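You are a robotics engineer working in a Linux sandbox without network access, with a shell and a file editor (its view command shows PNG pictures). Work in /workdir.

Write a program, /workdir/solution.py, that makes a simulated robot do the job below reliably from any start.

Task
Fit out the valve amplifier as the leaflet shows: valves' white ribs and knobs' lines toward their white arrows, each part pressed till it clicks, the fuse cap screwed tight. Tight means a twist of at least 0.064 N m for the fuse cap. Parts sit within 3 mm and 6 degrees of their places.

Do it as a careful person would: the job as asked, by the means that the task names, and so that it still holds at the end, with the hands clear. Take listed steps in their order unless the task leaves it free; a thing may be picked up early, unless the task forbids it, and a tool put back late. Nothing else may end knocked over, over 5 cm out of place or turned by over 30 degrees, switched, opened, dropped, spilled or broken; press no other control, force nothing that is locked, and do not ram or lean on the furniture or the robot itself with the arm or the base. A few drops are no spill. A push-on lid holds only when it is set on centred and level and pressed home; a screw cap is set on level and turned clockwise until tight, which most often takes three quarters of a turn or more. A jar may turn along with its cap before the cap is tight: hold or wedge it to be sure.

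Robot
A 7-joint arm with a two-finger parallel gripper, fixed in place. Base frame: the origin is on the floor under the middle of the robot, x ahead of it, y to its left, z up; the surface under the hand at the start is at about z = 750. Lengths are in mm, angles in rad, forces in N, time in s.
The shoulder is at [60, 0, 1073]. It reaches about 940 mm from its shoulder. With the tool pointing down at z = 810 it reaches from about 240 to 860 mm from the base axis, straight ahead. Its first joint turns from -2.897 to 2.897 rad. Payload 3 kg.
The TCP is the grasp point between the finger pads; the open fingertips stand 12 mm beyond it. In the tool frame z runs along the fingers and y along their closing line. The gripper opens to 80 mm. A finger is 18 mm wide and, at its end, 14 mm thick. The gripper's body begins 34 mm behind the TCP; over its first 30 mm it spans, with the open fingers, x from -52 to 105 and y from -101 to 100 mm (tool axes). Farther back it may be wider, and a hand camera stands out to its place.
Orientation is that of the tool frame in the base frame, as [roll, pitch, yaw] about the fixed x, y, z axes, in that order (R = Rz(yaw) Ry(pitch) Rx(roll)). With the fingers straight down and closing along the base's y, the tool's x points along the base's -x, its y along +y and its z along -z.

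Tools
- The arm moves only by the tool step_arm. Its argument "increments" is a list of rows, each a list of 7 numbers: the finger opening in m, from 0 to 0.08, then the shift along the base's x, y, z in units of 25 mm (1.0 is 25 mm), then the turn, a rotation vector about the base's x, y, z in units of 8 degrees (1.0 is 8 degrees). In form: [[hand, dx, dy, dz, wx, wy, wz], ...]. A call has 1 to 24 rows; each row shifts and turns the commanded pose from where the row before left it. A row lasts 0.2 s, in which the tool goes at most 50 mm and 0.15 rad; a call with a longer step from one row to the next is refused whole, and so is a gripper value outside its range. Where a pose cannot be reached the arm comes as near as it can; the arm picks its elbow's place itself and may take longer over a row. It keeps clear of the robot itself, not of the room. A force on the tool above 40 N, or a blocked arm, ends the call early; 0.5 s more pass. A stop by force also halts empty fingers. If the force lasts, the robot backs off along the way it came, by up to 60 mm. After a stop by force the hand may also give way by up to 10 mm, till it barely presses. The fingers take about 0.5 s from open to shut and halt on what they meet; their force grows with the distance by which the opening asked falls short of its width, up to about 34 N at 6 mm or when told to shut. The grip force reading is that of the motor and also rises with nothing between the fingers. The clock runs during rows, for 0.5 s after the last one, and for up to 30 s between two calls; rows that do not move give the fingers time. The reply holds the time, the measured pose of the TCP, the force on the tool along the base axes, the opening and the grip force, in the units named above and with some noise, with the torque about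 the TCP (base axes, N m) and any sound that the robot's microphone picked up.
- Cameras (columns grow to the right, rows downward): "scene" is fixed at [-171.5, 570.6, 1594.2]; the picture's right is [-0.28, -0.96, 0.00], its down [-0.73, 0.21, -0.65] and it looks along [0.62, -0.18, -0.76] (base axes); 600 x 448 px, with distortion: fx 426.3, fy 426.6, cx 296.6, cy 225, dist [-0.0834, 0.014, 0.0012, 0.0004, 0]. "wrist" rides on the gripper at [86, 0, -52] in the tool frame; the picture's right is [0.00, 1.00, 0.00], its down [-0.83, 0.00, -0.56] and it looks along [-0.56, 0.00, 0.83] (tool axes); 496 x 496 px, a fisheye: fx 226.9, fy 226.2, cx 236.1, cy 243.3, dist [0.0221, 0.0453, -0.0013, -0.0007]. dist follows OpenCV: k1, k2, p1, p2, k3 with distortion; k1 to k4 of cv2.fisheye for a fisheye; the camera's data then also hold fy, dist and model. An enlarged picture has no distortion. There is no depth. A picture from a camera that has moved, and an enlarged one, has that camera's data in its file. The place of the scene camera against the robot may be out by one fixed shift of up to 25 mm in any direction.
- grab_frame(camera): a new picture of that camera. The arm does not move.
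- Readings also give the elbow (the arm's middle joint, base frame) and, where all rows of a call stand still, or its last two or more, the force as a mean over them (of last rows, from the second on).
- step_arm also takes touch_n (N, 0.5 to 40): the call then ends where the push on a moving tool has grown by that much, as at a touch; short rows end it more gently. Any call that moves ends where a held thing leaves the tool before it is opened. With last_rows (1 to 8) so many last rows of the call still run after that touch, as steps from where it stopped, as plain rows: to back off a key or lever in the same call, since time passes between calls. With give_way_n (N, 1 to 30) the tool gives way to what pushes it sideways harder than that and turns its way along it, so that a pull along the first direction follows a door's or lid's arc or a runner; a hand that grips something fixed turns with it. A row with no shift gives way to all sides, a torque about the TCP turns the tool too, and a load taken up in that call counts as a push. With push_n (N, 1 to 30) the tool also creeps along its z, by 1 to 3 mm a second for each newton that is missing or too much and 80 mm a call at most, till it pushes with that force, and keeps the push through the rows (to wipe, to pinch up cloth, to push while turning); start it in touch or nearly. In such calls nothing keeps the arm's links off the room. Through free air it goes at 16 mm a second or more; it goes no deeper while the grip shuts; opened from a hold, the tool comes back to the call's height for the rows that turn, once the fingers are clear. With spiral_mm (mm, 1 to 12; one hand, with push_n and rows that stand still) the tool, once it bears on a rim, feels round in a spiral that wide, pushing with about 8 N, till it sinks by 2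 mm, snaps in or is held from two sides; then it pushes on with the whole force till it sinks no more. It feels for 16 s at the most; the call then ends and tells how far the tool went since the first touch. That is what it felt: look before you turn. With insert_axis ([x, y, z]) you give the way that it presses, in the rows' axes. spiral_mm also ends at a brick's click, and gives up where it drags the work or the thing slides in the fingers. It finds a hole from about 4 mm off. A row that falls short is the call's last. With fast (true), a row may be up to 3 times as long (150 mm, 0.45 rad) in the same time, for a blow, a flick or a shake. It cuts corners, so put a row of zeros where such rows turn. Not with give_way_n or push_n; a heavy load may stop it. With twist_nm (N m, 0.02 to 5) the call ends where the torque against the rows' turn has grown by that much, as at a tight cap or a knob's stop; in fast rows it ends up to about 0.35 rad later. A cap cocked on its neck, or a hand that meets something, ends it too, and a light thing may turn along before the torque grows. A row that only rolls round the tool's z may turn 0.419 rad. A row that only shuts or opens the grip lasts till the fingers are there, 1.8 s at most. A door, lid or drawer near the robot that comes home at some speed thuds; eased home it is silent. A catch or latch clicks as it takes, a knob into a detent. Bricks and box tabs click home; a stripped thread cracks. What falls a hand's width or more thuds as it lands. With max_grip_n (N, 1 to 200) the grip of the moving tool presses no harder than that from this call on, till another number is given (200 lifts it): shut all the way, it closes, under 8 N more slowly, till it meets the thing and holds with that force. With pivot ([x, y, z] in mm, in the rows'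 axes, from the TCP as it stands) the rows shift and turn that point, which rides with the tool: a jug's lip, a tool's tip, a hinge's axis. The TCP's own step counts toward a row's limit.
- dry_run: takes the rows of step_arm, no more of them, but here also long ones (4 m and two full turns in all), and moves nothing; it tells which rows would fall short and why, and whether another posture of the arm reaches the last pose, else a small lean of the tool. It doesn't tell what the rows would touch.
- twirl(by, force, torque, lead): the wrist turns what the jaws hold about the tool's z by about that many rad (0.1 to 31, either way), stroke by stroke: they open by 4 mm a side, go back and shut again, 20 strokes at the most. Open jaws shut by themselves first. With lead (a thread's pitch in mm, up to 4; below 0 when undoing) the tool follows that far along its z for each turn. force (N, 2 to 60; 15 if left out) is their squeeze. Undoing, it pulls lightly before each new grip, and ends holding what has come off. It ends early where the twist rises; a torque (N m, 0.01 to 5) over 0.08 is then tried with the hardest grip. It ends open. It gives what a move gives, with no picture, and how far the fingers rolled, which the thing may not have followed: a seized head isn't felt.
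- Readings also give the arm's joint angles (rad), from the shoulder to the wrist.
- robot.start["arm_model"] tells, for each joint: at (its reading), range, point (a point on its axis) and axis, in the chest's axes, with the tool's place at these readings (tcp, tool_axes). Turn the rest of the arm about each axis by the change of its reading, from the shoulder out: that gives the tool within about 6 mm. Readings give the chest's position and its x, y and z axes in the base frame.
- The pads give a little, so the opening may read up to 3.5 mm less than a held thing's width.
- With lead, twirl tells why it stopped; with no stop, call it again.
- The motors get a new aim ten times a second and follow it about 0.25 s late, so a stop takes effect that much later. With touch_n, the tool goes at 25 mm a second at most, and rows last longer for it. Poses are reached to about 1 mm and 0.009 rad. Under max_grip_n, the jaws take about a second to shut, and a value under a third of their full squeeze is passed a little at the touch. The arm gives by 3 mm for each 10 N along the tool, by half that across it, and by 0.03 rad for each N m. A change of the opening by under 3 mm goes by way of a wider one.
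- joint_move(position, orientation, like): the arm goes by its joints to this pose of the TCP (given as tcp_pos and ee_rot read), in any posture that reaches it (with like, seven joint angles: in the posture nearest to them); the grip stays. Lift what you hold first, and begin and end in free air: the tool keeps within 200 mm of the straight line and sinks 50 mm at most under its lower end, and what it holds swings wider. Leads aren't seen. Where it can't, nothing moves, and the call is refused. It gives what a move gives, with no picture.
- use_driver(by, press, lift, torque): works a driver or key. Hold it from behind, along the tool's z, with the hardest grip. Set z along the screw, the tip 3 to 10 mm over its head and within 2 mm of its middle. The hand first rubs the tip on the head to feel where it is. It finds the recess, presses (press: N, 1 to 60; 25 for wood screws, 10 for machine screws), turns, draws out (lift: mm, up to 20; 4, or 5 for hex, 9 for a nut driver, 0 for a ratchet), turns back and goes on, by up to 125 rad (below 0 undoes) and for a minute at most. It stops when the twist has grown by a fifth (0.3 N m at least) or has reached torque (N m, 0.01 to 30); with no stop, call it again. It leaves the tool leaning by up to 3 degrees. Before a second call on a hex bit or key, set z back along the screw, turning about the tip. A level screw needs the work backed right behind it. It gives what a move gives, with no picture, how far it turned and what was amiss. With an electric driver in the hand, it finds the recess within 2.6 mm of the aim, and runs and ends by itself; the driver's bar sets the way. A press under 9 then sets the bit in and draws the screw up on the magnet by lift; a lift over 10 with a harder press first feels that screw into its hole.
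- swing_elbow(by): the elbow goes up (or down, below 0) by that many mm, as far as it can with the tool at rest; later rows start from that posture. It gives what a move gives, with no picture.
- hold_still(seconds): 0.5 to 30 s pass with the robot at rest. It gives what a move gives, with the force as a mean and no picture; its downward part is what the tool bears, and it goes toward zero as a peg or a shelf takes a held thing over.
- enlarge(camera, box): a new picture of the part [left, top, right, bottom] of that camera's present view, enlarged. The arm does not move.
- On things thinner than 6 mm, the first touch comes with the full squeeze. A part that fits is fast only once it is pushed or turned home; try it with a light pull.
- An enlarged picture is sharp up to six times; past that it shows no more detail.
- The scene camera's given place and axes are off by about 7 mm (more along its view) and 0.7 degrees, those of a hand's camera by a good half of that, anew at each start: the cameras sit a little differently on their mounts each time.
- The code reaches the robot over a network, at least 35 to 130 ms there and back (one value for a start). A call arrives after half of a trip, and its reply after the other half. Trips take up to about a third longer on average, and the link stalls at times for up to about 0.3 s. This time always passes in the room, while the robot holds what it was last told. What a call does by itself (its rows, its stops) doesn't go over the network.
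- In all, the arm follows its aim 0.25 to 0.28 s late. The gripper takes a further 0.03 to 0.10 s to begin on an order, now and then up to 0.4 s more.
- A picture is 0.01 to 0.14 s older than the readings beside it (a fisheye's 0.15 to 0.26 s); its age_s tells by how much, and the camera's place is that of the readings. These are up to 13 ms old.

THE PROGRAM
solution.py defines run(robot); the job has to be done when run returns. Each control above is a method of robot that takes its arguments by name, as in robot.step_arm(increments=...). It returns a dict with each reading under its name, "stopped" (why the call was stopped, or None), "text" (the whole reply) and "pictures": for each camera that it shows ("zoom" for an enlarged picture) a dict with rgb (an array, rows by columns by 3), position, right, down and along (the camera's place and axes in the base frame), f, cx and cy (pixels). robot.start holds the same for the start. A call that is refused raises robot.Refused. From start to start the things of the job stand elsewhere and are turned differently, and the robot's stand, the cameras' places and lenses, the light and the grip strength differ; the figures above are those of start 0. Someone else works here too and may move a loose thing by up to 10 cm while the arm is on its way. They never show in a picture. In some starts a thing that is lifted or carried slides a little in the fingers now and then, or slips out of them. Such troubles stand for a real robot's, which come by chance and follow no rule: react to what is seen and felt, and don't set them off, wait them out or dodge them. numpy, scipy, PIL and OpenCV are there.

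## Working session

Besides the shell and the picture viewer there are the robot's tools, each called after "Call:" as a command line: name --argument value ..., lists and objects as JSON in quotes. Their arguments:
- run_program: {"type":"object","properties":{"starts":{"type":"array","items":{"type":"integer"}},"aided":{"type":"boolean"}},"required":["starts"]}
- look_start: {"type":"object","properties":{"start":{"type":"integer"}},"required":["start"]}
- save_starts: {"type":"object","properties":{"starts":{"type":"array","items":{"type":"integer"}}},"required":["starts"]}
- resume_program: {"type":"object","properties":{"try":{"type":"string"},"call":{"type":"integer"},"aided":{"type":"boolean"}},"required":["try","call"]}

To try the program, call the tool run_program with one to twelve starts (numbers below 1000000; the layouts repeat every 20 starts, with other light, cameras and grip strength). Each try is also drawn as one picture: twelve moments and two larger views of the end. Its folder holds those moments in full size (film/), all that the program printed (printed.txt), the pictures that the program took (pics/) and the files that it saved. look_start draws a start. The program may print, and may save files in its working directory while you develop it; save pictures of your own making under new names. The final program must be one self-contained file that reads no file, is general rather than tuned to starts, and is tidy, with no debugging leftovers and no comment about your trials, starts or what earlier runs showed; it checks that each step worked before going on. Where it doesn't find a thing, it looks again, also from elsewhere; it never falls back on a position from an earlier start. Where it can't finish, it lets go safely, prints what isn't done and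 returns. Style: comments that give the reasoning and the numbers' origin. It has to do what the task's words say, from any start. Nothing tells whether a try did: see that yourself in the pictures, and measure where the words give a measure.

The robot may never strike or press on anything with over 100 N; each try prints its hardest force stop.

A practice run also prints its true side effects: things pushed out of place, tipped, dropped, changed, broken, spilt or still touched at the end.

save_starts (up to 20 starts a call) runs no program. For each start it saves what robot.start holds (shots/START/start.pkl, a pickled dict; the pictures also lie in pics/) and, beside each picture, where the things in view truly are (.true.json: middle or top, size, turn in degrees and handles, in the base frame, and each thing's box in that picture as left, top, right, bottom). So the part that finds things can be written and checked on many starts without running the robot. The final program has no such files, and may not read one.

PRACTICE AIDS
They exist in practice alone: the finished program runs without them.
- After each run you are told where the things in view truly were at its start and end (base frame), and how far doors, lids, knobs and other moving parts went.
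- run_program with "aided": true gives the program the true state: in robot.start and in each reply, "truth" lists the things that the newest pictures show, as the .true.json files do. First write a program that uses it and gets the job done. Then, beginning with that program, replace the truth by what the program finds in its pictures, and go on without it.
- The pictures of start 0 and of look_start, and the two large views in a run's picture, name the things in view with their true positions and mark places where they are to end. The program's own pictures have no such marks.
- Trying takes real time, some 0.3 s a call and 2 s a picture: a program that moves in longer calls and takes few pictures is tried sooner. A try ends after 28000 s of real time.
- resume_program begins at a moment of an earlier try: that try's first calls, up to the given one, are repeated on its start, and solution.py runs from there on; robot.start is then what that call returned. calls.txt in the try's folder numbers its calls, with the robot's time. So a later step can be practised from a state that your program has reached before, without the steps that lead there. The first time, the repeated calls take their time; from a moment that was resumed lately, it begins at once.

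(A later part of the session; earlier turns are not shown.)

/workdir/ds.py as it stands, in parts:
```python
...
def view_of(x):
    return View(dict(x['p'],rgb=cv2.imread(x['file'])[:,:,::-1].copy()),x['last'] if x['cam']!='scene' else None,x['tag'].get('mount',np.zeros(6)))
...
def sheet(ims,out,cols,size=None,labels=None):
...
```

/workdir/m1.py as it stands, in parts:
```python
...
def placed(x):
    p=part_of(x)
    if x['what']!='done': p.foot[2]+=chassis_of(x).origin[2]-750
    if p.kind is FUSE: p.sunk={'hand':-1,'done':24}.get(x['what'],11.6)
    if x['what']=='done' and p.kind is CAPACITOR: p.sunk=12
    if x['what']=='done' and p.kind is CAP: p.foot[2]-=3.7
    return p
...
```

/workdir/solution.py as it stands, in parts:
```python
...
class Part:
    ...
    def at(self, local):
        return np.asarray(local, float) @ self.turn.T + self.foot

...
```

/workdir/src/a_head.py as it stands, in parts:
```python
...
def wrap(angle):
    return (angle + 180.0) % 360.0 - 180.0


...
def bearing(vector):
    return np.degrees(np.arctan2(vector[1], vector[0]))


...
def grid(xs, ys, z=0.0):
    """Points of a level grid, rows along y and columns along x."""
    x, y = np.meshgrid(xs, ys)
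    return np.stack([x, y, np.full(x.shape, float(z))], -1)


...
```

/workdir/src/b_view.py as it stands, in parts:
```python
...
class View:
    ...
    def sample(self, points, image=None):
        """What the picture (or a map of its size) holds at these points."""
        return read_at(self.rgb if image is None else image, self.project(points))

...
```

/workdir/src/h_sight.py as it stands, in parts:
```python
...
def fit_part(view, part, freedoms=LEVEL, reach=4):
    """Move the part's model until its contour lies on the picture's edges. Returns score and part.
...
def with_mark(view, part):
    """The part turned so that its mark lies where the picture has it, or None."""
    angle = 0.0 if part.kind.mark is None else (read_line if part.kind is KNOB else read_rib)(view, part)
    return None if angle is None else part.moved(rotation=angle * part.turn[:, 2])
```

```bash
cd /workdir; cat src/e_leaflet.py src/f_kinds.py src/g_plan.py
```

```text
# ---------------------------------------------------------------- the leaflet

# An A3 sheet on a stand, measured in pictures: it leans back by 30 degrees. It is by far the
# tallest thing near the work, so the hand has to know where it stands. Its frame lies on the
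# table under the middle of its lower edge.
SHEET_HALF_WIDTH, SHEET_LOW, SHEET_HIGH, SHEET_LEAN = 211.0, 4.0, 308.0, np.radians(30.0)


def on_sheet(across, up):
    across, up = np.broadcast_arrays(across, up)
    return np.stack([across, up * np.sin(SHEET_LEAN), up * np.cos(SHEET_LEAN)], -1).reshape(-1, 3)


def sheet_border(inset):
    across, up = np.linspace(-190, 190, 16), np.linspace(25, 285, 14)
    side = SHEET_HALF_WIDTH - inset
    return np.vstack([on_sheet(across, SHEET_LOW + inset), on_sheet(across, SHEET_HIGH - inset),
                      on_sheet(side, up), on_sheet(-side, up)])


def climb(score, start, steps, halvings):
    """Hill climbing on a shrinking grid; score rates rows of candidates."""
    best, steps = np.array(start, float), np.array(steps, float)
    moves = np.array(list(product((0, -1, 1), repeat=len(best))))
    for _ in range(40):
        values = score(best + moves * steps)
        pick = values.argmax()
        best = best + moves[pick] * steps
        if pick == 0:
            steps, halvings = steps / 2, halvings - 1
        if halvings < 0:
            break
    return best, float(values[pick])


def find_leaflet(views, chassis, near=None):
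    """Score (0 to 1) and frame of the sheet, by its white margin against the darker room."""
    # Wood has little blue, so paper stands out most in that channel.
    maps = [np.log(cv2.GaussianBlur(view.rgb[..., 2], (0, 0), 0.8) + 8) for view in views]

    def score(places, inset):
        turn = np.radians(places[:, 2:3])

        def place(local):
            x, y, z = local.T
            return np.stack([places[:, :1] + x * np.cos(turn) - y * np.sin(turn),
                             places[:, 1:2] + x * np.sin(turn) + y * np.cos(turn),
                             chassis.origin[2] + z + 0 * turn], -1)

        inner, outer = place(sheet_border(inset)), place(sheet_border(-inset))
        total = 0.0
        for view, blue in zip(views, maps):
            paper = np.clip(view.sample(inner, blue) - np.percentile(blue, 95) + 1.0, 0, 0.5) / 0.5
            step = np.clip(view.sample(inner, blue) - view.sample(outer, blue), -0.3, 0.9) / 0.9
            total = total + (paper * step * view.shows(outer)).mean(1)
        return total / len(views)

    if near is None:
        spots = chassis.world(grid(np.arange(-700, 701, 20), np.arange(-220, 241, 20))).reshape(-1, 3)
        places = np.array([[x, y, chassis.yaw + turn] for x, y, _ in spots for turn in range(-32, 33, 8)])
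        places = places[np.argsort(-score(places, 16.0))[:5]]
    else:
        places = [[*near.origin[:2], near.yaw]]
    fits = []
    for place in places:
        for inset in (12.0, 6.0, 3.0):
            place, value = climb(lambda rows: score(rows, inset), place, [inset, inset, inset / 4], 2)
        fits.append((value, Frame(np.r_[place[:2], chassis.origin[2]], place[2])))
    return max(fits, key=lambda fit: fit[0])


# ---------------------------------------------------------------- the parts

@dataclass(frozen=True, eq=False)
class Kind:
    """A kind of part. All are round; heights count from the foot (a valve's spigot tip).

    Shapes and colours were measured in close pictures, seats by touch.
    """
    name: str
    outline: tuple      # (height, radius) from the foot up: the room that it takes
    rims: tuple         # the same for the circles that show as edges
    patch: tuple        # the same for the two ends of a band of even colour
    colour: tuple       # that colour, see tint
    grips: tuple        # heights for the TCP, the firmest first; the pads reach 12 lower
    width: float        # what the opening reads when it is held
    stands: float       # its foot over the table, on the board or in the tray
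    sits: float         # its foot over the table once it is home
    entry: float        # how far above home it first meets its seat
    mark: float = None  # where its rib or line has to point, in the chassis frame
    squeeze: float = 25.0
    sure: float = 0.26  # the least rating that counts as seen, see match

    @property
    def levels(self):
        """Where its foot may be: all but the valves, which need their holes, can stand on the table too."""
        return (self.stands, 0.0) if self.outline[0][1] > self.radius / 2 else (self.stands,)

    @property
    def height(self):
        return self.outline[-1][0]

    @property
    def radius(self):
        return max(radius for _, radius in self.outline)


def valve(name, glass, getter, colour, grips):
    """Valves share a base; they differ in its colour, the glass and the silver getter on top."""
    # Their arrows are in front of the sockets.
    return Kind(name, ((0, 4), (13.9, 4), (14, 15), (32, 15), (32.1, 13), *glass), ((15.2, 14.8), (32, 14.5), *getter),
                ((17, 14.8), (30, 14.8)), colour, grips, width=26.0, stands=6.0, sits=55.7, entry=14.0, mark=-90.0)


FUSE = Kind("fuse", ((0, 3.2), (32, 3.2)), ((0.3, 3.1), (5, 3.0), (25.8, 3.1), (31.4, 3.1)),
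            ((15, 3), (23, 3)), (-0.3, 0.02, -0.03),
            (35.5,), width=5.9, stands=6.0, sits=54.0, entry=23.0, squeeze=15.0)
JEWEL = Kind("lamp jewel", ((0, 10.4), (10, 10.4), (10.9, 8.8), (16.5, 7.8), (20, 3.5)),
             ((-0.3, 10.4), (10.9, 8.8), (16.5, 7.8), (20, 3.5)), ((15, 8), (19, 4.5)), (-1.55, 1.37, -0.1),
             (14.5, 16.5), width=18.7, stands=6.0, sits=58.4, entry=14.0)
CAP = Kind("fuse cap", ((0, 11.5), (20.8, 11.5), (22, 4)), ((-0.4, 11.4), (20.8, 11.35)),
           ((3, 11.4), (19, 11.4)), (-1.55, 0.14, -0.18),
           (18.0, 21.0), width=22.2, stands=6.0, sits=72.7, entry=13.5, sure=0.42)
KNOB = Kind("pointer knob", ((0, 13), (3, 13), (3.5, 10.6), (19.3, 9.8)), ((1.5, 13), (3.5, 10.6), (19.15, 9.1)),
            ((19.2, 3), (19.2, 7.5)), (0.0, 0.01, -0.05),
            (18.0, 21.0, 24.0), width=19.6, stands=6.0, sits=57.7, entry=12.0, mark=90.0)   # arrows behind
CAPACITOR = Kind("capacitor", ((0, 17), (56.7, 17)), ((0.8, 16.9), (55.15, 17.1), (56.65, 13.55)),
                 ((44, 17), (56.6, 15)), (-0.3, 0.25, -1.45),
                 (46.0, 52.0, 56.0), width=33.5, stands=20.0, sits=54.4, entry=11.0)
SHIELD = Kind("valve shield", ((0, 19.8), (77.7, 19.8)), ((-0.5, 19.8), (75.45, 19.8), (77.55, 17.75), (77.6, 8)),
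              ((77.6, 10), (77.6, 16)), (-0.65, 0.07, 0.06),
              (66.0, 73.0, 77.0), width=39.5, stands=20.0, sits=54.3, entry=71.0)
PREAMP = valve("preamp valve", ((61, 13), (69, 6)), ((60.5, 12.8), (66.2, 11.7)),
               (-1.48, 0.14, -0.19), (56.0, 62.0, 65.0))
OUTPUT = valve("output valve", ((82, 13.5), (90, 6)), ((81.2, 13.3), (87, 12.2)),
               (-1.12, 0.36, -0.42), (76.0, 83.0))
RECTIFIER = valve("rectifier valve", ((69, 19), (83, 13.5), (94, 13.5), (102, 6)), ((93.6, 13.4), (98.6, 11.9)),
                  (-1.35, 0.76, -0.24), (95.5,))
FUSE_STAND = ((0, 8.9), (11.6, 8.9))    # the black block that the fuse is stuck in

# The leaflet's steps 2 to 8 (step 1 is the bare chassis): what goes where.
STEPS = [(FUSE, HOLDER), (JEWEL, PILOT), (CAP, HOLDER),
         *[(KNOB, shaft) for shaft in SHAFTS],
         *[(CAPACITOR, cup) for cup in CUPS],
         *[(PREAMP, socket) for socket in SOCKETS[3:]],
         *[(SHIELD, socket) for socket in SOCKETS[3:]],
         (RECTIFIER, SOCKETS[0]), *[(OUTPUT, socket) for socket in SOCKETS[1:3]]]


@dataclass(eq=False)
class Part:
    """A part and its place, in the base frame or, while it is held, in tool axes."""
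    kind: Kind
    foot: np.ndarray
    turn: np.ndarray = field(default_factory=lambda: np.eye(3))   # columns: mark, sideways, axis
    sunk: float = -1.0    # up to this height it is hidden in a stand or a seat

    @property
    def middle(self):
        return self.at(self.kind.height / 2 * UP)

    @property
    def top(self):
        return self.at(self.kind.height * UP)

    def overlaps(self, other):
        return np.linalg.norm((self.foot - other.foot)[:2]) < self.kind.radius + other.kind.radius - 3

    def at(self, local):
        return np.asarray(local, float) @ self.turn.T + self.foot

    def moved(self, shift=np.zeros(3), rotation=np.zeros(3)):
        """Shifted, and turned about its middle by a rotation vector."""
        turn = Rotation.from_rotvec(rotation, degrees=True).as_matrix()
        return Part(self.kind, self.middle + shift + turn @ (self.foot - self.middle), turn @ self.turn, self.sunk)

    def box(self, margin):
        reach = self.kind.radius + margin
        return self.at(corners([(-reach, -reach, 0), (reach, reach, self.kind.height)]))

    def in_tool(self, pose):
        return Part(self.kind, (self.foot - pose[:3]) @ axes(pose), axes(pose).T @ self.turn)

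    def in_room(self, pose):
        return Part(self.kind, axes(pose) @ self.foot + pose[:3], axes(pose) @ self.turn)

    def pose_to_put(self, foot, turn):
        """The tool pose that brings this held part to that place."""
        tool = turn @ self.turn.T
        return pose_from(foot - tool @ self.foot, tool)


# ---------------------------------------------------------------- keeping clear

def round_points(outline):
    """Points about 5 mm apart on the side and the top of an upright round thing."""
    heights, radii = np.transpose(outline)
    rings = [(z, np.interp(z, heights, radii)) for z in np.arange(heights[0], heights[-1], 8.0)]
    rings += [*outline, *[(heights[-1], r) for r in np.arange(1.0, radii[-1], 6.0)]]
    return np.vstack([r * toward(np.linspace(0, 360, int(1.3 * r) + 3, endpoint=False)) + z * UP for z, r in rings])


def block_points(low, high, bottom, top):
    """Points on the top and the sides of a level box."""
    xs, ys = (np.linspace(a, b, int((b - a) / 7) + 2) for a, b in zip(low, high))
    lid = grid(xs, ys)
    rim = np.vstack([lid[0], lid[-1], lid[:, 0], lid[:, -1]])
    return np.vstack([lid.reshape(-1, 3) + top * UP, *[rim + z * UP for z in np.arange(top - 12, bottom, -12)]])


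def chassis_points():
    posts = [(HOLDER, ((DECK, 11.5), (67, 11.5), (67.1, 7), (77, 7))),
             (PILOT, ((DECK, 10.6), (57, 10.6), (57.1, 5), (72, 5))),
             *[(shaft, ((DECK, 7), (58, 7), (58.1, 3.2), (70, 3.2))) for shaft in SHAFTS],
             *[(socket, ((DECK, 17), (SOCKET_TOP, 16))) for socket in SOCKETS],
             *[(cup, ((DECK, 21), (65, 21))) for cup in CUPS]]
    return np.vstack([block_points((-160, -85), (160, 85), 0, DECK),
                      *[block_points(low, high, DECK, 111.0) for low, high in TRANSFORMERS],
                      *[round_points(outline) + [*place[:2], 0] for place, outline in posts]])


def leaflet_points():
    across, up = np.linspace(-SHEET_HALF_WIDTH, SHEET_HALF_WIDTH, 43), np.linspace(SHEET_LOW, SHEET_HIGH, 39)
    # Its prop runs from the top edge down to the table some 45 mm farther back.
    prop = on_sheet(across, SHEET_HIGH)[:, None] + np.linspace(0, 1, 20)[:, None] * [0, 45, -265]
    return np.vstack([on_sheet(*np.meshgrid(across, up)), prop[[0, -1]].reshape(-1, 3)])


def clearance(poses, points, opening, held=None):
    """The least gap (up to 30) between the points and the hand, with its part, at these poses.

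    The fingers are placed more exactly than the far ends of the hand, so their gap counts double.
    """
    low, high = np.moveaxis(hand_boxes(opening), 1, 0)
    weight = np.where(np.arange(len(low)) < 4, 1.0, 2.0)
    least = 30.0
    for pose, tool in zip(poses, axes(np.array(poses))):
        local = (points - pose[:3]) @ tool
        local = local[(np.abs(local[:, :2]) < 140).all(1) & (local[:, 2] < 140)]
        close = local[local[:, 2] < 30, None]
        gaps = np.linalg.norm(np.maximum(np.maximum(low - close, close - high), 0), axis=-1) * weight
        least = gaps.min(initial=least)
        if held:
            x, y, z = ((local - held.foot) @ held.turn).T
            gaps = np.hypot(np.maximum(np.hypot(x, y) - held.kind.radius, 0), z - np.clip(z, 0, held.kind.height))
            least = gaps.min(initial=least)
    return float(least)


ROOMY, TIGHT = 9.0, 3.0   # gaps: ample, and the least that the errors of sight and arm allow
SPARE = 11.0              # the open fingers stand this much wider than the part


def rating(pose, points, opening):
    """The cost of working straight down onto this pose: 0 where it is roomy, inf where it can't be."""
    if not (in_reach(pose) and in_reach(shifted(pose, 110 * UP))):
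        return np.inf
    gap = clearance([shifted(pose, rise * UP) for rise in (0, 15, 40)], points, opening)
    return np.inf if gap < TIGHT else 6.0 * max(ROOMY - gap, 0)


def best_placing(held, foot, yaw, points, heading):
    """Cost and pose for putting the held part upright at foot: turned to yaw or, with yaw None,
    so that the hand heads as nearly along heading as there is room."""
    points = points[np.linalg.norm((points - foot)[:, :2], axis=1) > 9]   # not the seat itself
    if yaw is None:
        plain = heading - held.pose_to_put(foot, np.eye(3))[3]
        options = [(0.05 * abs(turn), plain + turn) for turn in sorted(range(-100, 101, 10), key=abs)]
    else:
        options = [(0.0, yaw)]
    best = (np.inf, None)
    for cost, angle in options:
        if cost < best[0]:
            pose = held.pose_to_put(foot, spin(angle))
            best = min(best, (cost + rating(pose, points, held.kind.width + SPARE), pose), key=lambda b: b[0])
    return best


def best_grasp(part, points, heading, onward):
    """Cost and pose of the best grasp from above of an upright part.

    heading is the preferred one; onward(held) is the cost of putting the part down so held.
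    A tilt leaves the pads upright and gains reach. A roll tips the part, so it comes last.
    """
    options = [(0.08 * abs(turn) + 0.3 * abs(tilt) + 4.0 * rank + (25 + 2.0 * abs(roll) if roll else 0),
                turn, tilt, roll, height)
               for turn in range(-120, 121, 6) for tilt in (0, 8, 16, 24, -8) for roll in (0, -5, 5, -10, 10, -15, 15)
               for rank, height in enumerate(part.kind.grips)]
    best = (np.inf, None)
    for cost, turn, tilt, roll, height in sorted(options):
        if cost >= best[0]:
            break
        pose = pose_at(part.at(height * UP), heading + turn, tilt, roll)
        cost += rating(pose, points, part.kind.width + SPARE)
        if cost < best[0]:
            cost += onward(part.in_tool(pose_at(pose[:3], heading + turn, tilt)))
            best = min(best, (cost, pose), key=lambda b: b[0])
    return best


def route(start, goal, points, opening, held, front):
    """Corners of a way that goes up, across and down, as low as leaves 14 mm of room.

    Where the leaflet is in the way it bends toward front.
    """
    def level(pose, height):
        return np.r_[pose[:2], height, pose[3:]]

    lowest = max(start[2], goal[2])
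    options = [(rise + 0.5 * bend, rise, bend) for rise in np.arange(0, 1140 - lowest, 10) for bend in (0, 70, 140)]
    for _, rise, bend in sorted(options) or [(0, 0, 0)]:
        first, last = level(start, lowest + rise), level(goal, lowest + rise)
        way = [first, shifted((first + last) / 2, bend * front), last] if bend else [first, last]
        poses = [first] + [pose for a, b in zip(way, way[1:]) for pose in between(a, b, 15.0, 8.0)]
        if all(clearance(poses[k::4], points, opening, held) >= 14 for k in range(min(4, len(poses)))):
            return way + [goal]
    raise Trouble("there is no clear way for the hand")
```

```bash
cd /workdir; cat src/h_sight.py src/j_job.py
```

```text
# ---------------------------------------------------------------- seeing parts

LEVEL = np.eye(6)[:2]    # the freedoms of a standing part: shifts along x and y


def in_sight(part, view, points):
    """Which of these points (in the part's frame) neither the part itself nor the hand hides."""
    rims = np.array(part.kind.rims, float)
    rays = (view.centre - part.foot) @ part.turn - points
    rises = np.geomspace(0.3, np.ptp(rims[:, 0]), 24)[:, None]
    x, y, z = np.moveaxis(points[:, None] + rises * (rays / rays[:, 2:])[:, None], -1, 0)
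    return ~(np.hypot(x, y) < np.interp(z, *rims.T, 0, 0) - 0.15).any(1) & view.shows(part.at(points))


def contour(part, view):
    """Points (in the part's frame) and tangents of those of its rims and side lines that show."""
    eye = (view.centre - part.foot) @ part.turn
    rims = np.array(part.kind.rims, float)
    angles = bearing(eye) + np.arange(0, 360, 10.0)
    points = [radius * toward(angles) + height * UP for height, radius in rims]
    tangents = [toward(angles + 90)] * len(rims)
    for (low, wide), (high, narrow) in zip(rims, rims[1:]):
        # Rays graze a cone at this angle to either side of the direction toward the eye.
        cosine = (wide + (eye[2] - low) * (narrow - wide) / (high - low)) / (np.hypot(*eye[:2]) + 1e-9)
        if high - low > 2.5 and abs(cosine) < 0.8:
            shares = np.linspace(0.1, 0.9, int(np.clip(12 * (high - low) / (wide + narrow), 4, 16)))[:, None]
            for side in toward(bearing(eye) + np.degrees(np.arccos(cosine)) * np.array([-1, 1])):
                start, end = wide * side + low * UP, narrow * side + high * UP
                points.append(start + shares * (end - start))
                tangents.append(np.tile(unit(end - start), (len(shares), 1)))
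    points, tangents = np.vstack(points), np.vstack(tangents)
    seen = in_sight(part, view, points) & (points[:, 2] >= part.sunk)
    return points[seen], tangents[seen]


def fit_part(view, part, freedoms=LEVEL, reach=4):
    """Move the part's model until its contour lies on the picture's edges. Returns score and part.

    Each freedom is a row of shift and rotation vector; up to reach times each is searched.
    The score is 0.35 to 0.7 for a true match and near 0 for clutter.
    """
    value, scale = 0.0, view.scale(part.middle)
    for blur in (0.7, 0.35, 0.15):
        points, tangents = contour(part, view)
        if len(points) < 30:
            return 0.0, part
        pixels = view.project(part.at(points))
        across = -doubled(*unit(view.project(part.at(points + 0.1 * tangents)) - pixels).T)
        slopes = np.array([view.project(part.moved(*np.split(row, 2)).at(points)) - pixels for row in freedoms])
        edges = view.edges(blur / scale)

        def score(rows):
            return (read_at(edges, pixels + np.tensordot(rows, slopes, 1)) * across).sum(-1).mean(-1)

        starts = np.array(list(product(np.linspace(-reach, reach, 3 * reach + 1), repeat=len(freedoms))))
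        best, value = climb(score, starts[score(starts).argmax()], [blur / 2] * len(freedoms), 2)
        part, reach = part.moved(*np.split(best @ freedoms, 2)), 0
    return value, part


def tint(rgb, white):
    """Lightness, redness and blueness as logarithms against white, which cancels the light."""
    red, green, blue = np.log((rgb + 10) / (white + 10))
    return np.array([green, red - green, blue - green])


def colour_miss(view, part, white):
    """How far the part's colour is off, in units of what shade and reflections can change."""
    kind = part.kind
    angles = bearing((view.centre - part.foot) @ part.turn) + np.linspace(-50, 50, 9)
    points = np.vstack([radius * toward(angles) + height * UP for height, radius in np.linspace(*kind.patch, 4)])
    points = points[in_sight(part, view, points)]
    if len(points) < 12:
        return np.inf
    seen = tint(np.median(view.sample(part.at(points)), 0), white)
    return np.abs((seen - kind.colour) / ([0.5, 0.12, 0.15] + np.abs(kind.colour) * [0, 0.2, 0.25])).max()


def match(view, part, white, reach=4):
    """Fit a standing part, and rate it by both its edges and its colour."""
    score, part = fit_part(view, part, reach=reach)
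    miss = colour_miss(view, part, white)
    return (score - 0.1 * miss if miss < 1.6 else 0.0), part


def rim_peaks(view, kind, spot, half):
    """Likely places for the kind's foot around spot, from circles in top views at its rims' heights."""
    pitch = 0.8
    span = np.arange(-half, half, pitch)
    ring = grid(*[np.arange(-26, 27) * pitch] * 2)
    total = 0.0
    for height, radius in kind.rims:
        edges = edge_map(view.sample(spot + grid(span, span, height)), 1.0)
        weight = np.exp(-(np.linalg.norm(ring, axis=-1) - radius) ** 2)
        kernel = doubled(*np.moveaxis(unit(ring), -1, 0)[:2]) * (weight / weight.sum())[..., None]
        total = total + sum(cv2.filter2D(edges[..., k], -1, kernel[..., k]) for k in (0, 1)) / len(kind.rims)
    rows, columns = np.nonzero((total == ndimage.maximum_filter(total, 11)) & (total > 0.1))
    return (spot + grid(span, span)[rows, columns])[np.argsort(-total[rows, columns])[:25]]


def off_sight_line(view, point, others):
    """How far the others lie from the line of sight to point."""
    return np.linalg.norm(np.cross(others - view.centre, unit(point - view.centre)), axis=-1)


def find_parts(view, kinds, spot, half, white, fixed):
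    """The upright parts of these kinds within half of a spot on the table, the surest first.

    fixed holds points of the chassis and the leaflet, whose fittings and drawings look like parts.
    """
    rated = []
    for kind in kinds:
        for level in kind.levels:
            for foot in rim_peaks(view, kind, spot + level * UP, half):
                part = Part(kind, foot, sunk=FUSE_STAND[-1][0] if kind is FUSE else -1.0)
                if colour_miss(view, part, white) < 3 and off_sight_line(view, part.top, fixed).min() > 8:
                    rate, part = match(view, part, white)
                    rated.append((rate - (0 if level else 0.06), part))
    parts = []
    # Tall parts come first: a glint on a valve passes for the fuse, and its dark top for the cap.
    for rate, part in sorted(rated, key=lambda found: (found[1].kind.height < 40, -found[0])):
        # Two readings of one thing share its place or the line of sight to its top.
        twice = any(part.overlaps(other) or off_sight_line(view, part.top, other.top) < other.kind.radius
                    for other in parts)
        if rate > part.kind.sure and not twice and view.shows(np.array([part.foot, part.top])).all():
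            part.rate = rate
            parts.append(part)
    return parts


def read_rib(view, part):
    """The angle of a valve's white rib from the model's mark, or None if it doesn't show."""
    facing = bearing((view.centre - part.foot) @ part.turn)
    angles = facing + np.arange(-100.0, 100.1, 0.5)
    # The rib is a bar 3 mm (11 degrees) wide; its outline is centred on its own middle, at radius 15.6.
    points = 15.6 * toward(angles) + np.arange(18.0, 29.0)[:, None, None] * UP
    blue = np.log(np.median(view.sample(part.at(points))[..., 2], 0) + 10)
    bar = ndimage.uniform_filter1d(blue, 12)
    lead = np.minimum(bar[36:-36] - bar[:-72], bar[36:-36] - bar[72:])    # against 18 degrees to each side
    peak = lead.argmax() + 36
    if lead.max() < 0.35:
        return None
    near = slice(peak - 30, peak + 31)
    weight = np.clip((blue[near] - blue[peak]) / lead.max() + 0.7, 0, 0.4)
    return wrap(weight @ angles[near] / weight.sum())


def read_line(view, part):
    """The angle of the black line on a knob from the model's mark, or None if it doesn't show."""
    span = np.arange(-8.0, 8.01, 0.1)
    points = grid(span, span, 19.4)
    points = points[np.linalg.norm(points[..., :2], axis=-1) < 7.8]    # the flutes begin at 8.5
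    light = view.sample(part.at(points)).mean(-1)
    weight = np.clip(0.7 - light / np.median(light), 0, 0.3)
    if weight.sum() < 0.3 * 300:    # its 7 square mm make 700 samples
        return None
    middle = weight @ points / weight.sum()
    along = bearing(weight @ doubled(*(points - middle).T[:2])) / 2
    return wrap(along if toward(along) @ middle > 0 else along + 180)


def with_mark(view, part):
    """The part turned so that its mark lies where the picture has it, or None."""
    angle = 0.0 if part.kind.mark is None else (read_line if part.kind is KNOB else read_rib)(view, part)
    return None if angle is None else part.moved(rotation=angle * part.turn[:, 2])


# ---------------------------------------------------------------- the job

class Job:
    def __init__(self, robot):
        self.arm = Arm(robot)
        self.chassis = self.leaflet = None
        self.loose = []       # parts seen on the table
        self.fitted = []      # parts on the chassis, in its frame
        self.held = None      # the part in the fingers, in tool axes

    @property
    def heading(self):
        """The heading at which the camera is in front of the chassis and looks at it."""
        return self.chassis.yaw + 90

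    def obstacles(self, without=None):
        own = [chassis_points(), *[part.at(round_points(part.kind.outline)) for part in self.fitted]]
        rest = [part.at(round_points(part.kind.outline)) for part in self.loose if part is not without]
        return np.vstack([self.chassis.world(np.vstack(own)), self.leaflet.world(leaflet_points()), *rest])

    def go(self, *goals, **how):
        """A move that should meet nothing."""
        why = self.arm.move(*goals, **how)
        if why:
            raise Trouble(f"a move was stopped: {why}")

    def travel(self, goal):
        way = route(self.arm.aim, goal, self.obstacles(), max(self.arm.jaws, self.arm.opening), self.held,
                    -toward(self.heading))
        self.go(*way, rest=2)

    # ---- getting one's bearings

    def find_chassis(self):
        arm, start = self.arm, self.arm.robot.start
        views = [View(start["pictures"]["wrist"], start), View(start["pictures"]["scene"])]
        score, rough = max((spot_chassis(view) for view in views), key=lambda found: found[0])
        over = pose_at(rough.world([0, -60, 330]), rough.yaw + 90)
        height = max(arm.aim[2], over[2])
        self.go(np.r_[arm.aim[:2], height, arm.aim[3:]], np.r_[over[:2], height, over[3:]], over, rest=2)
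        view = arm.picture()
        score, self.chassis = find_sockets(view, rough)
        score, self.leaflet = find_leaflet([view], self.chassis)
        return view

    def calibrate(self, overview):
        arm, sightings = self.arm, []
        row = SOCKETS[[0, -1]] + [[-25, 0, 0], [25, 0, 0]]
        for distance, turn, tilt, slant in ((280, 0, 0, 25), (220, 75, 0, 30), (210, 10, 15, 34),
                                            (230, -10, -15, 20), (220, -75, 0, 30)):
            self.travel(looking_at(self.chassis.world(SOCKETS[2]), distance, self.heading + turn, tilt, slant))
            view = arm.zoom(self.chassis.world(row))
            sightings.append((view, pin_holes(view, self.chassis, SOCKETS, 12)))
            if len(sightings) == 1:
                self.chassis, _, _ = fit_chassis(sightings, self.chassis, arm.mount, False)
        self.chassis, arm.mount, miss = fit_chassis(sightings, self.chassis, arm.mount, True)
        overview.remount(arm.mount)
        _, self.leaflet = find_leaflet([overview], self.chassis, self.leaflet)

    def check_chassis(self, place):
        arm = self.arm
        near = SOCKETS[np.argsort(np.linalg.norm(SOCKETS[:, :2] - place[:2], axis=1))[:3]]
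        view = arm.zoom(self.chassis.world(np.vstack([near + [20, 20, 0], near - [20, 20, 0]])))
        self.seen_chassis(view)

    # ---- handling

    def seat(self, kind, place):
        """Where the foot of a part of this kind belongs, and its turn (None: any)."""
        return self.chassis.world([*place[:2], kind.sits]), None if kind.mark is None else self.chassis.yaw + kind.mark

    def choose(self, kind, place):
        """The loose part of this kind that is best to get at, and the grasp for it."""
        foot, yaw = self.seat(kind, place)
        plans = []
        for part in self.loose:
            if part.kind is kind:
                points = self.obstacles(without=part)
                # The camera should face a valve's rib, and look along a knob's line.
                heading = self.heading if yaw is None else bearing(part.turn[:, 0]) - kind.mark + 90
                cost, grasp = best_grasp(part, points, heading,
                                         lambda held: best_placing(held, foot, yaw, points, self.heading)[0])
                plans.append((cost, part, grasp))
        if not plans:
            raise Trouble(f"no {kind.name} is to be seen")
        cost, part, grasp = min(plans, key=lambda plan: plan[0])
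        if grasp is None:
            raise Trouble(f"the hand has no room to take the {kind.name}")
        return part, grasp

    def pick(self, part, grasp):
        arm, kind = self.arm, part.kind
        height = grasp[2] - part.foot[2]
        arm.jaws = kind.width + SPARE
        self.travel(shifted(grasp, (kind.height + 28 - height) * UP))
        self.look_closely(part)
        grasp = np.r_[part.at(height * UP), grasp[3:]]
        arm.aim = shifted(arm.aim, 0.7 * (arm.pose - arm.aim)[:3])
        self.go(shifted(grasp, (kind.height + 20 - height) * UP), grasp, step=10, rest=1, touch_n=5)
        arm.grip(0, kind.squeeze)
        if abs(arm.opening - kind.width) > 3.5:
            raise Trouble(f"the fingers closed to {arm.opening} mm on the {kind.name}")
        self.loose.remove(part)
        self.held = part.in_tool(arm.pose)
        self.held.foot[1] = 0.0     # the fingers centre it
        self.go(shifted(arm.aim, 25 * UP), step=9, rest=2)
        self.look_in_hand()

    def put(self, place):
        """Bring the held part over its seat and push it in. Returns the pose at which it is home."""
        arm, kind = self.arm, self.held.kind

        def home():
            cost, pose = best_placing(self.held, *self.seat(kind, place), self.obstacles(), self.heading)
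            if pose is None:
                raise Trouble(f"the hand has no room to fit the {kind.name}")
            return pose

        self.travel(shifted(home(), (kind.entry + 16) * UP))
        self.check_chassis(place)
        self.look_in_hand()
        goal = home()
        above = shifted(goal, (kind.entry + 2.5) * UP)
        arm.aim = shifted(arm.aim, 0.7 * (arm.pose - arm.aim)[:3])
        self.go(above, step=10, rest=1)
        arm.trim(above, self.held.foot)
        arm.sounds = ""
        # A touch stop draws the tool back a little, so this guarded part ends before the click.
        gap = arm.pose[2] - goal[2]
        for _ in range(6):
            arm.move(shifted(goal, 5 * UP), step=4, rest=1, touch_n=5)
            if gap - (arm.pose[2] - goal[2]) < 1 and gap >= 7.5:
                arm.follow([], rest=2, push_n=9, spiral_mm=4, insert_axis=[0, 0, -1])
                goal[:2] = arm.pose[:2]
            gap = arm.pose[2] - goal[2]
            if gap < 7.5:
                return goal
        raise Trouble(f"the {kind.name} stops {gap:.0f} mm above its seat")

    def push(self, goal, force):
        """Push the held part down to goal and on with about that force."""
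        arm = self.arm
        self.go(np.r_[arm.aim[:2], goal[2] - arm.GIVE * force, arm.aim[3:]], step=4, rest=3)
        missing = force - arm.force[2]
        if missing > 0.35 * force:
            self.go(shifted(arm.aim, -arm.GIVE * missing * UP), step=4, rest=3)

    def press(self, goal):
        arm = self.arm
        for force in (15, 26):
            self.push(goal, force)
            if "snap" in arm.sounds:
                return
        raise Trouble("no click")

    def let_go(self, rise):
        arm, kind = self.arm, self.held.kind
        if arm.force[2] > 5:
            # Ease off first, or the hand would spring down; 3 N stay, so as never to pull.
            self.go(shifted(arm.aim, arm.GIVE * (arm.force[2] - 3) * UP), step=5, rest=2)
        arm.grip(kind.width + SPARE)
        self.held = None
        self.go(shifted(arm.aim, rise * UP), step=20, rest=2)

    def screw(self, goal):
        arm = self.arm
        points = self.obstacles()
        middle = self.chassis.world([*HOLDER, 0])
        middle[2] = arm.pose[2] - 1
        first = arm.aim[3]
        headings = np.arange(first - 150, first + 151, 5.0)
        free = [rating(np.r_[middle - 3 * UP, h, 0, 0], points, CAP.width + SPARE) < 15 for h in headings]
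        runs, _ = ndimage.label(free)
        room = headings[runs == runs[30]] if free[30] else np.array([first])
        low, high = room[0], min(room[-1], room[0] + 150)
        turned = 0.0
        for stroke in range(40):
            start = arm.pose[3]
            push = {"push_n": 4} if turned < 120 else {}
            why = arm.follow(between(arm.aim, np.r_[arm.aim[:3], low, arm.aim[4:]], 10, 20), rest=2, twist_nm=0.16, **push)
            turned += start - arm.pose[3]
            if why and start - arm.pose[3] < 10:
                return
            if not why or arm.pose[3] < low + 15:
                height = middle[2] - min(turned / 360, 3.0)
                arm.grip(CAP.width + SPARE)
                back = np.r_[middle[:2], height, high, 0, 0]
                self.go(np.r_[back[:3], arm.aim[3:]], back, turn=20, rest=1)
                arm.trim(back, within=1.0)
                arm.grip(0, 28)
        raise Trouble("the fuse cap does not get tight")

    def fit(self, kind, place):
        arm = self.arm
        self.pick(*self.choose(kind, place))
        goal = self.put(place)
        if kind in (FUSE, CAP):
            self.push(goal, 4)
        else:
            self.press(goal)
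        if kind is CAP:
            self.screw(goal)
        top = self.held.in_room(arm.pose).at(kind.height * UP)[2]
        self.let_go(top + 24 - arm.pose[2])
        self.fitted.append(Part(kind, np.r_[place[:2], kind.sits], spin(kind.mark or 0.0)))
        self.check_fitted(self.fitted[-1])
```

```bash
cd /workdir; cat src/z_dev.py src/zz_aided.py; cat ds.py lib.py m1.py; ls runs; ls runs/*022* | head -30
```

```text
# ================================================================ DEV ONLY
import pickle, time, sys
np.set_printoptions(precision=2, suppress=True, linewidth=220)
LOG = open('x.txt', 'w')
def log(*a): print(*a, file=LOG, flush=True)
class Spy:
    SKIP = ('t','tcp_pos','ee_rot','contact_force','mean force','wrist_torque','opening','gripper_force','joint angles','elbow','chest position','chest axes',"joints allow a turn about the tool's z of")
    def __init__(s, robot):
        s.robot = robot; s.start = robot.start; s.Refused = robot.Refused; s.calls = []; s.truth = robot.start.get('truth', []); s.t0 = time.time(); s.tag = {}
        pickle.dump(robot.start, open('start.pkl', 'wb'))
    def __getattr__(s, name):
        def call(**kw):
            f = sys._getframe(1); chain = []
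            while f and len(chain) < 6:
                if f.f_code.co_name not in ('follow', 'run', '<module>', '<listcomp>'): chain.append(f.f_code.co_name)
                if f.f_code.co_name == 'run': break
                f = f.f_back
            r = getattr(s.robot, name)(**kw)
            if 'truth' in r and r['pictures']: s.truth = r['truth']
            keep = {k: v for k, v in r.items() if k != 'pictures'}
            keep['pictures'] = {c: {k: v for k, v in p.items() if k != 'rgb'} for c, p in r.get('pictures', {}).items()}
            s.calls.append((name, kw, keep, chain, dict(s.tag)))
            extra = [l[:90] for l in r['text'].split('\n') if l.split(':')[0] not in s.SKIP] if name in ('step_arm', 'hold_still') else ''
            if 'tcp_pos' in r:
                log(len(s.calls), f"{r['t']:.1f}", '<'.join(chain[:3]), len(kw.get('increments', [])) or name[:4], np.round(measured_pose(r), 1), 'F', np.round(r.get('mean force', r['contact_force']), 1), 'o', r['opening'], extra or '')
            return r
        return call
    def save(s):
        pickle.dump(s.calls, open('calls.pkl', 'wb')); log('real', time.time() - s.t0)
KINDS = {k.name: k for k, _ in STEPS}
def true_part(t):
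    k = KINDS[t['name']]
    return Part(k, np.array([*t['centre'][:2], t['foot_top_z'][0]], float), spin(t['yaw'] + (k.mark or 0.0)))
def around(part, m=8):
    r = max(r for _, r in part.kind.outline) + m
    return part.at(corners([(-r, -r, 0), (r, r, part.kind.height)]))
class Aided(Job):
    def truth_of(self, part):
        self.arm.picture(); mid = part.at(part.kind.height / 2 * UP)
        T = [t for t in self.arm.robot.truth if t['name'] == part.kind.name]
        return min(T, key=lambda t: np.linalg.norm(t['centre'] - mid), default=None), mid
    def tag(self, what, part=None):
        self.arm.robot.tag = dict(what=what, mount=self.arm.mount, chassis=(self.chassis.origin, self.chassis.yaw), leaflet=(self.leaflet.origin, self.leaflet.yaw), part=part and (part.kind.name, part.foot.copy(), part.turn.copy()))
    def survey(self):
        arm = self.arm
        for name, spot, d, slant in (('tray', [310, -35, 60], 300, 25), ('board', [-290, -110, 10], 300, 18)):
            c = self.chassis.world(spot); self.travel(looking_at(c, d, self.heading, 0, slant))
            self.tag(name + '_wide'); arm.picture()
            new = [true_part(t) for t in arm.robot.truth if t['name'] in KINDS and (self.chassis.local(t['centre'])[0] > 0) == (name == 'tray')]
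            by = {p.kind: p for p in new}
            if name == 'board' and CAP not in by and not any(p.kind is CAP for p in self.fitted):
                if not hasattr(self, 'cap0'): self.cap0 = Part(CAP, (by[JEWEL].foot + by[FUSE].foot) / 2)
                new.append(self.cap0)
            if not new: continue
            self.loose += new
            self.tag(name); arm.zoom(np.vstack([around(p, 20) for p in new]))
        log('loose', len(self.loose))
    def pick(self, part, grasp):
        mid = part.at(part.kind.height / 2 * UP)
        self.travel(looking_at(mid, 220, self.heading, 0, 30))
        self.tag('loc_wide', part); t, mid = self.truth_of(part)
        if t is not None and np.linalg.norm(t['centre'] - mid) > 3.5: log('!! MOVED early', t, mid)
        self.tag('loc', part); self.arm.zoom(mid + corners([(-80, -80, 0), (80, 80, 0)]))
        super().pick(part, grasp)
    def look_closely(self, part):
        self.tag('pre_wide', part); t, mid = self.truth_of(part)
        self.tag('pre', part); self.arm.zoom(around(part))
        if t is None: log('!! no truth'); return
        if np.linalg.norm(t['centre'] - mid) > 3.5: log('!! MOVED', t, mid); raise Trouble('moved')
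    def look_in_hand(self):
        part = self.held.in_room(self.arm.pose)
        self.tag('hand_wide', part); t, mid = self.truth_of(part)
        if self.arm.opening < part.kind.width - 3.5: log('!! EMPTY', t); raise Dropped('empty')
        self.tag('hand', part); self.arm.zoom(around(part))
        if t is None: log('!! no truth'); return
        e = (t['centre'] - mid) @ axes(self.arm.pose)
        log('  hand', part.kind.name, e, 'tilt', t['tilt'], 'yaw', round(wrap(t['yaw'] + (part.kind.mark or 0) - bearing(part.turn[:, 0]))), '!! SLID' if np.abs(e).max() > 2 or t['tilt'] > 1 else '')
        if np.abs(e).max() > 2: self.held.foot += e * [1, 0, 1]
    def check_chassis(self, place):
        self.tag('seat'); super().check_chassis(place)
    def seen_chassis(self, view):
        holes = pin_holes(view, self.chassis, SOCKETS, 4)
        if len(holes) >= 6:
            f, _, miss = fit_chassis([(view, holes)], self.chassis, self.arm.mount, False)
            log('  chassis', len(holes), self.chassis.local(f.world(np.mean([h[0] for h in holes], 0))) - np.mean([h[0] for h in holes], 0), round(f.yaw - self.chassis.yaw, 2), round(miss, 2))
        else: log('  chassis not seen', len(holes))
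    def check_fitted(self, own):
        part = Part(own.kind, self.chassis.world(own.foot), spin(self.chassis.yaw) @ own.turn)
        self.tag('done_wide', part); t, mid = self.truth_of(part)
        self.tag('done', part); self.arm.zoom(around(part))
        log('DONE', part.kind.name, t and (t['centre'] - mid, 'tilt', t['tilt'], 'yaw', round(wrap(t['yaw'] - self.chassis.yaw))), repr(self.arm.sounds))
        if own.kind is FUSE and self.arm.robot.start['tcp_pos'][0] > 400:
            arm = self.arm; arm.grip(0); p = arm.aim.copy(); arm.trim(np.r_[part.foot[:2], p[2:]])
            arm.move(shifted(arm.aim, -30 * UP), step=3, rest=2, touch_n=18); arm.move(p)
def run(robot):
    spy = Spy(robot)
    try:
        job = Aided(spy); job.calibrate(job.find_chassis()); arm = job.arm
        log('cal', job.chassis, job.arm.mount[:3], np.degrees(job.arm.mount[3:]), job.leaflet)
        job.survey()
        for kind, place in STEPS:
            for attempt in range(3):
                log('STEP', kind.name, place)
                try: job.fit(kind, place); break
                except Trouble as e:
                    log('!! TROUBLE', e); print(kind.name, str(e)[:60])
                    job.tag('trouble'); arm.picture(); log('!! truth', [(t['name'], t['centre'], t['tilt']) for t in spy.truth if t['name'] == kind.name])
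                    if job.held and arm.opening > kind.width - 3.5: return
                    job.held = None; arm.grip(kind.width + SPARE)
                    arm.move(shifted(arm.aim, 130 * UP), rest=2); job.tag('trouble'); arm.picture(); arm.picture('scene')
                    log('!! truth', [(t['name'], t['centre'], t['tilt']) for t in spy.truth if t['name'] == kind.name])
                    old = [p.foot for p in job.loose]; job.loose = []; job.survey()
                    job.loose = [p for p in job.loose if abs(job.chassis.local(p.foot)[0]) > 165]
                    log('!! now', [(p.kind.name, p.foot) for p in job.loose if min([9] + [np.linalg.norm(p.foot - o) for o in old]) > 2])
                    if any(t['tilt'] > 20 for t in spy.truth if t['name'] == kind.name): break
    except Trouble as e:
        log('!! END', e)
    finally:
        spy.save()
from lib import *
KINDS={k.name:k for k,_ in STEPS}
RUNS=sorted(glob.glob('/workdir/runs/02[0-2]_start*'))
def true_part(t):
    k=KINDS[t['name']]
    return Part(k,np.array([*t['centre'][:2],t['foot_top_z'][0]],float),spin(t['yaw']+(k.mark or 0.0)))
def index(d):
    """pictures of a run without pixels"""
    st=pickle.load(open(d+'/start.pkl','rb')); calls=pickle.load(open(d+'/calls.pkl','rb'))
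    files=[f for f in sorted(glob.glob(d+'/pics/*.png'),key=lambda f:int(os.path.basename(f).split('_')[0])) if not os.path.basename(f).startswith('000_')]
    out=[]; last=st; k=0; truth=[]
    for n,(name,kw,r,chain,tag) in enumerate(calls,1):
        if 'tcp_pos' in r: last={a:r[a] for a in ('tcp_pos','ee_rot','opening')}
        for cam,p in r['pictures'].items():
            if cam=='wrist': truth=r.get('truth',[])
            if k<len(files): out.append(dict(run=os.path.basename(d),n=n,p=p,last=last,truth=truth,tag=tag,what=tag.get('what'),file=files[k],cam=cam,chain=chain))
            k+=1
    return out
def all_pics(runs=None):
    if runs: return [x for d in runs for x in index(d)]
    if not os.path.exists('/workdir/idx.pkl'): pickle.dump([x for d in RUNS for x in index(d)],open('/workdir/idx.pkl','wb'))
    return pickle.load(open('/workdir/idx.pkl','rb'))
def view_of(x):
    return View(dict(x['p'],rgb=cv2.imread(x['file'])[:,:,::-1].copy()),x['last'] if x['cam']!='scene' else None,x['tag'].get('mount',np.zeros(6)))
def part_of(x):
    n,f,t=x['tag']['part']; return Part(KINDS[n],f.copy(),t.copy())
def chassis_of(x): return Frame(*x['tag']['chassis'])
def sheet(ims,out,cols,size=None,labels=None):
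    ims=[np.clip(i,0,255).astype(np.uint8) for i in ims]
    if size: ims=[cv2.resize(i,(size,size*i.shape[0]//i.shape[1]),interpolation=cv2.INTER_AREA) for i in ims]
    h=max(i.shape[0] for i in ims); w=max(i.shape[1] for i in ims); rows=-(-len(ims)//cols)
    M=np.zeros((rows*h,cols*w,3),np.uint8)
    for k,i in enumerate(ims):
        i=np.ascontiguousarray(i if i.ndim==3 else np.dstack([i]*3))
        if labels: cv2.putText(i,str(labels[k]),(3,12),0,0.42,(0,255,0),1)
        M[k//cols*h:k//cols*h+i.shape[0],k%cols*w:k%cols*w+i.shape[1]]=i
    cv2.imwrite(out,M[:,:,::-1])
import glob, pickle, json, sys, time
exec(''.join(open(f).read() for f in sorted(glob.glob('/workdir/src/[a-y]_*.py'))))
np.set_printoptions(precision=2,suppress=True,linewidth=200)
def start_truth(s):
    T={}
    for c in('scene','wrist'):
        for t in json.load(open(f'/workdir/shots/{s}/pics/000_{c}.true.json'))['things']:
            T[(t['name'],tuple(t['centre']))]=t
    return list(T.values())
import os
def load_run(d):
    """start reading, list of (call no, View, truth, tag, chain)"""
    st=pickle.load(open(d+'/start.pkl','rb')); calls=pickle.load(open(d+'/calls.pkl','rb'))
    files=[f for f in sorted(glob.glob(d+'/pics/*.png'),key=lambda f:int(os.path.basename(f).split('_')[0])) if not os.path.basename(f).startswith('000_')]
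    out=[]; last=st; k=0
    for n,(name,kw,r,chain,tag) in enumerate(calls,1):
        if 'tcp_pos' in r: last=r
        for cam,p in r['pictures'].items():
            p=dict(p,rgb=cv2.imread(files[k])[:,:,::-1].copy()); k+=1
            out.append(dict(n=n,view=View(p,last if cam!='scene' else None),truth=r.get('truth',[]),tag=tag,chain=chain,file=files[k-1],cam=cam))
    return st,out
from ds import *
P=all_pics(); white=pickle.load(open('white.pkl','rb'))
def placed(x):
    p=part_of(x)
    if x['what']!='done': p.foot[2]+=chassis_of(x).origin[2]-750
    if p.kind is FUSE: p.sunk={'hand':-1,'done':24}.get(x['what'],11.6)
    if x['what']=='done' and p.kind is CAPACITOR: p.sunk=12
    if x['what']=='done' and p.kind is CAP: p.foot[2]-=3.7
    return p
if __name__=='__main__':
  for name in sys.argv[1:]:
    name=[k for k in KINDS if k.startswith(name) and (name!='fuse' or k=='fuse')][0]
    for what in('loc','pre','hand','done'):
        R=[]
        for x in [x for x in P if x['what']==what and x['tag']['part'][0]==name]:
            v=view_of(x); p=placed(x); T=[t for t in x['truth'] if t['name']==name and np.linalg.norm(t['centre']-p.middle)<3.5]
            if not T and p.kind is not CAP: continue
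            sc,q=fit_part(v,p); cm=colour_miss(v,q,white[x['run']]); m=with_mark(v,q); e=np.nan
            if m is not None and p.kind.mark is not None: e=wrap(bearing(m.turn[:,0])-T[0]['yaw']-p.kind.mark)
            R.append([sc,cm,*((q.foot-p.foot)@spin(v.pose[3]))[:2],e])
        R=np.array(R); e=R[:,4][np.isfinite(R[:,4])]
        print(f'{name:16s}{what:5s}{len(R):4d} score',np.percentile(R[:,0],[0,10,50]),'col',np.percentile(R[:,1],[50,100]),'xy',R[:,2:4].mean(0),R[:,2:4].std(0),'max %.1f'%np.abs(R[:,2:4]).max(),
              ('mark %d: %.1f±%.1f max %.1f'%(len(e),e.mean(),e.std(),np.abs(e).max())) if len(e) else '',flush=True)
002_start1
003_start1
004_start1
005_start1
005_start4
006_start1
007_start6
008_start1
009_start1
010_start1
011_start1
012_start1
013_start1
014_start1
015_start1
016_start1
018_start27
019_start27
020_start27
021_start40
021_start52
021_start55
021_start56
022_start60
022_start61
022_start62
022_start63
022_start64
022_start65
022_start66
022_start68
022_start69
022_start70
022_start71
022_start75
runs/022_start60:
calls.pkl
calls.txt
film
film.png
pics
printed.txt
solution.py
start.pkl
x.txt

runs/022_start61:
calls.pkl
calls.txt
film
film.png
pics
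printed.txt
solution.py
start.pkl
x.txt

runs/022_start62:
calls.pkl
calls.txt
film
film.png
pics
printed.txt
solution.py
```

```bash
cd /workdir; time python3 m1.py pointer; cat d1.py
```

```text
pointer knob    loc    37 score [0.5  0.52 0.53] col [0.22 0.42] xy [-0.1  -0.07] [0.47 0.61] max 1.3 mark 37: -0.1±0.4 max 0.8
pointer knob    pre    52 score [0.36 0.4  0.43] col [0.3  0.87] xy [-0.02  0.15] [0.5  0.55] max 1.4 mark 52: 6.3±21.5 max 111.2
pointer knob    hand  104 score [0.23 0.33 0.39] col [0.84 2.06] xy [0.09 0.04] [0.66 0.54] max 1.8 mark 104: -2.5±28.5 max 165.1
pointer knob    done   52 score [0.27 0.37 0.4 ] col [0.22 1.81] xy [-0.79  0.1 ] [0.58 0.21] max 2.8 mark 52: -12.8±44.5 max 117.1
from ds import *
P=all_pics(); white=pickle.load(open('white.pkl','rb'))
def fixed_of(x):
    ch=chassis_of(x); fit=[true_part(t) for t in x['truth'] if t['name'] in KINDS and t['foot_top_z'][0]>795]
    return np.vstack([ch.world(chassis_points()),Frame(*x['tag']['leaflet']).world(leaflet_points()),*[p.at(round_points(p.kind.outline)) for p in fit]])
if __name__=='__main__':
  for what,every in zip(sys.argv[1::2],sys.argv[2::2]):
    xs=[x for x in P if x['what']==what][::int(every)]
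    R=[]; t0=time.time()
    for x in xs:
        v=view_of(x); ch=chassis_of(x)
        T=[true_part(t) for t in x['truth'] if t['name'] in KINDS and t['foot_top_z'][0]<780]
        spot={'tray':ch.world([310,-35,0]),'board':ch.world([-290,-110,0])}.get(what); half=150
        if spot is None: spot=np.r_[part_of(x).foot[:2],ch.origin[2]]; half=110 if what.startswith('loc') else 70
        got=set()
        for p in find_parts(v,[k for k in KINDS.values() if what in('tray','board') or (k.height<40)==(ch.local(spot)[0]<0)],spot,half,white[x['run']],fixed_of(x)):
            d=[(np.linalg.norm(t.foot-p.foot),i) for i,t in enumerate(T) if t.kind is p.kind]; ok=bool(d and min(d)[0]<3.5)
            if ok: got.add(min(d)[1])
            if p.kind is CAP and not d and p.rate>0.45 and p.foot[2]>753: ok=True
            R.append((p.kind.name,ok,p.foot[2]-ch.origin[2],p.rate,0,0,x['run'],x['n'],ch.local(p.foot)[:2]))
        for i,t in enumerate(T):
            if i not in got and v.shows(t.box(0)).all() and np.abs(t.foot-spot)[:2].max()<half-10: R.append((t.kind.name,'miss',t.kind.stands,0,0,0,x['run'],x['n'],ch.local(t.foot)[:2]))
    print(what,len(xs),'pictures',round((time.time()-t0)/len(xs),1),'s each')
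    pickle.dump(R,open(f'/tmp/d_{what}.pkl','wb'))
    for name in KINDS:
        t=np.array([r[3] for r in R if r[0]==name and r[1] is True]); f=sorted([(round(float(r[3]),2),int(r[2])) for r in R if r[0]==name and r[1] is False])[::-1]; m=sum(r[0]==name and r[1]=='miss' for r in R)
        if len(t) or f or m: print(f'  {name:16s} true {len(t)} miss {m}',np.percentile(t,[0,10,50]) if len(t) else '','false',len(f),f[:6])
real	0m26.266s
user	0m25.024s
sys	0m1.191s
```

```bash
cd /workdir; cat > k1.py <<'E'
from m1 import *
ims=[];lab=[]
for what in('loc','pre','hand','done'):
    n=0
    for x in [x for x in P if x['what']==what and x['tag']['part'][0]=='pointer knob']:
        v=view_of(x); p=placed(x); T=[t for t in x['truth'] if t['name']=='pointer knob' and np.linalg.norm(t['centre']-p.middle)<3.5]
        if not T: continue
        sc,q=fit_part(v,p); m=with_mark(v,q); e=np.nan
        if m is not None: e=wrap(bearing(m.turn[:,0])-T[0]['yaw']-p.kind.mark)
        if not abs(e)<3 or n<2:
            n+=1
            if n>10: continue
            s=np.arange(-14,14,0.15); ims.append(v.sample(q.at(grid(s,s,19.4)))); lab.append(f"{what} {x['run'][-2:]} {e:.0f}")
sheet(ims,'pics/k1.png',8,labels=lab)
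E
python3 k1.py
```

```text
(no output)
```

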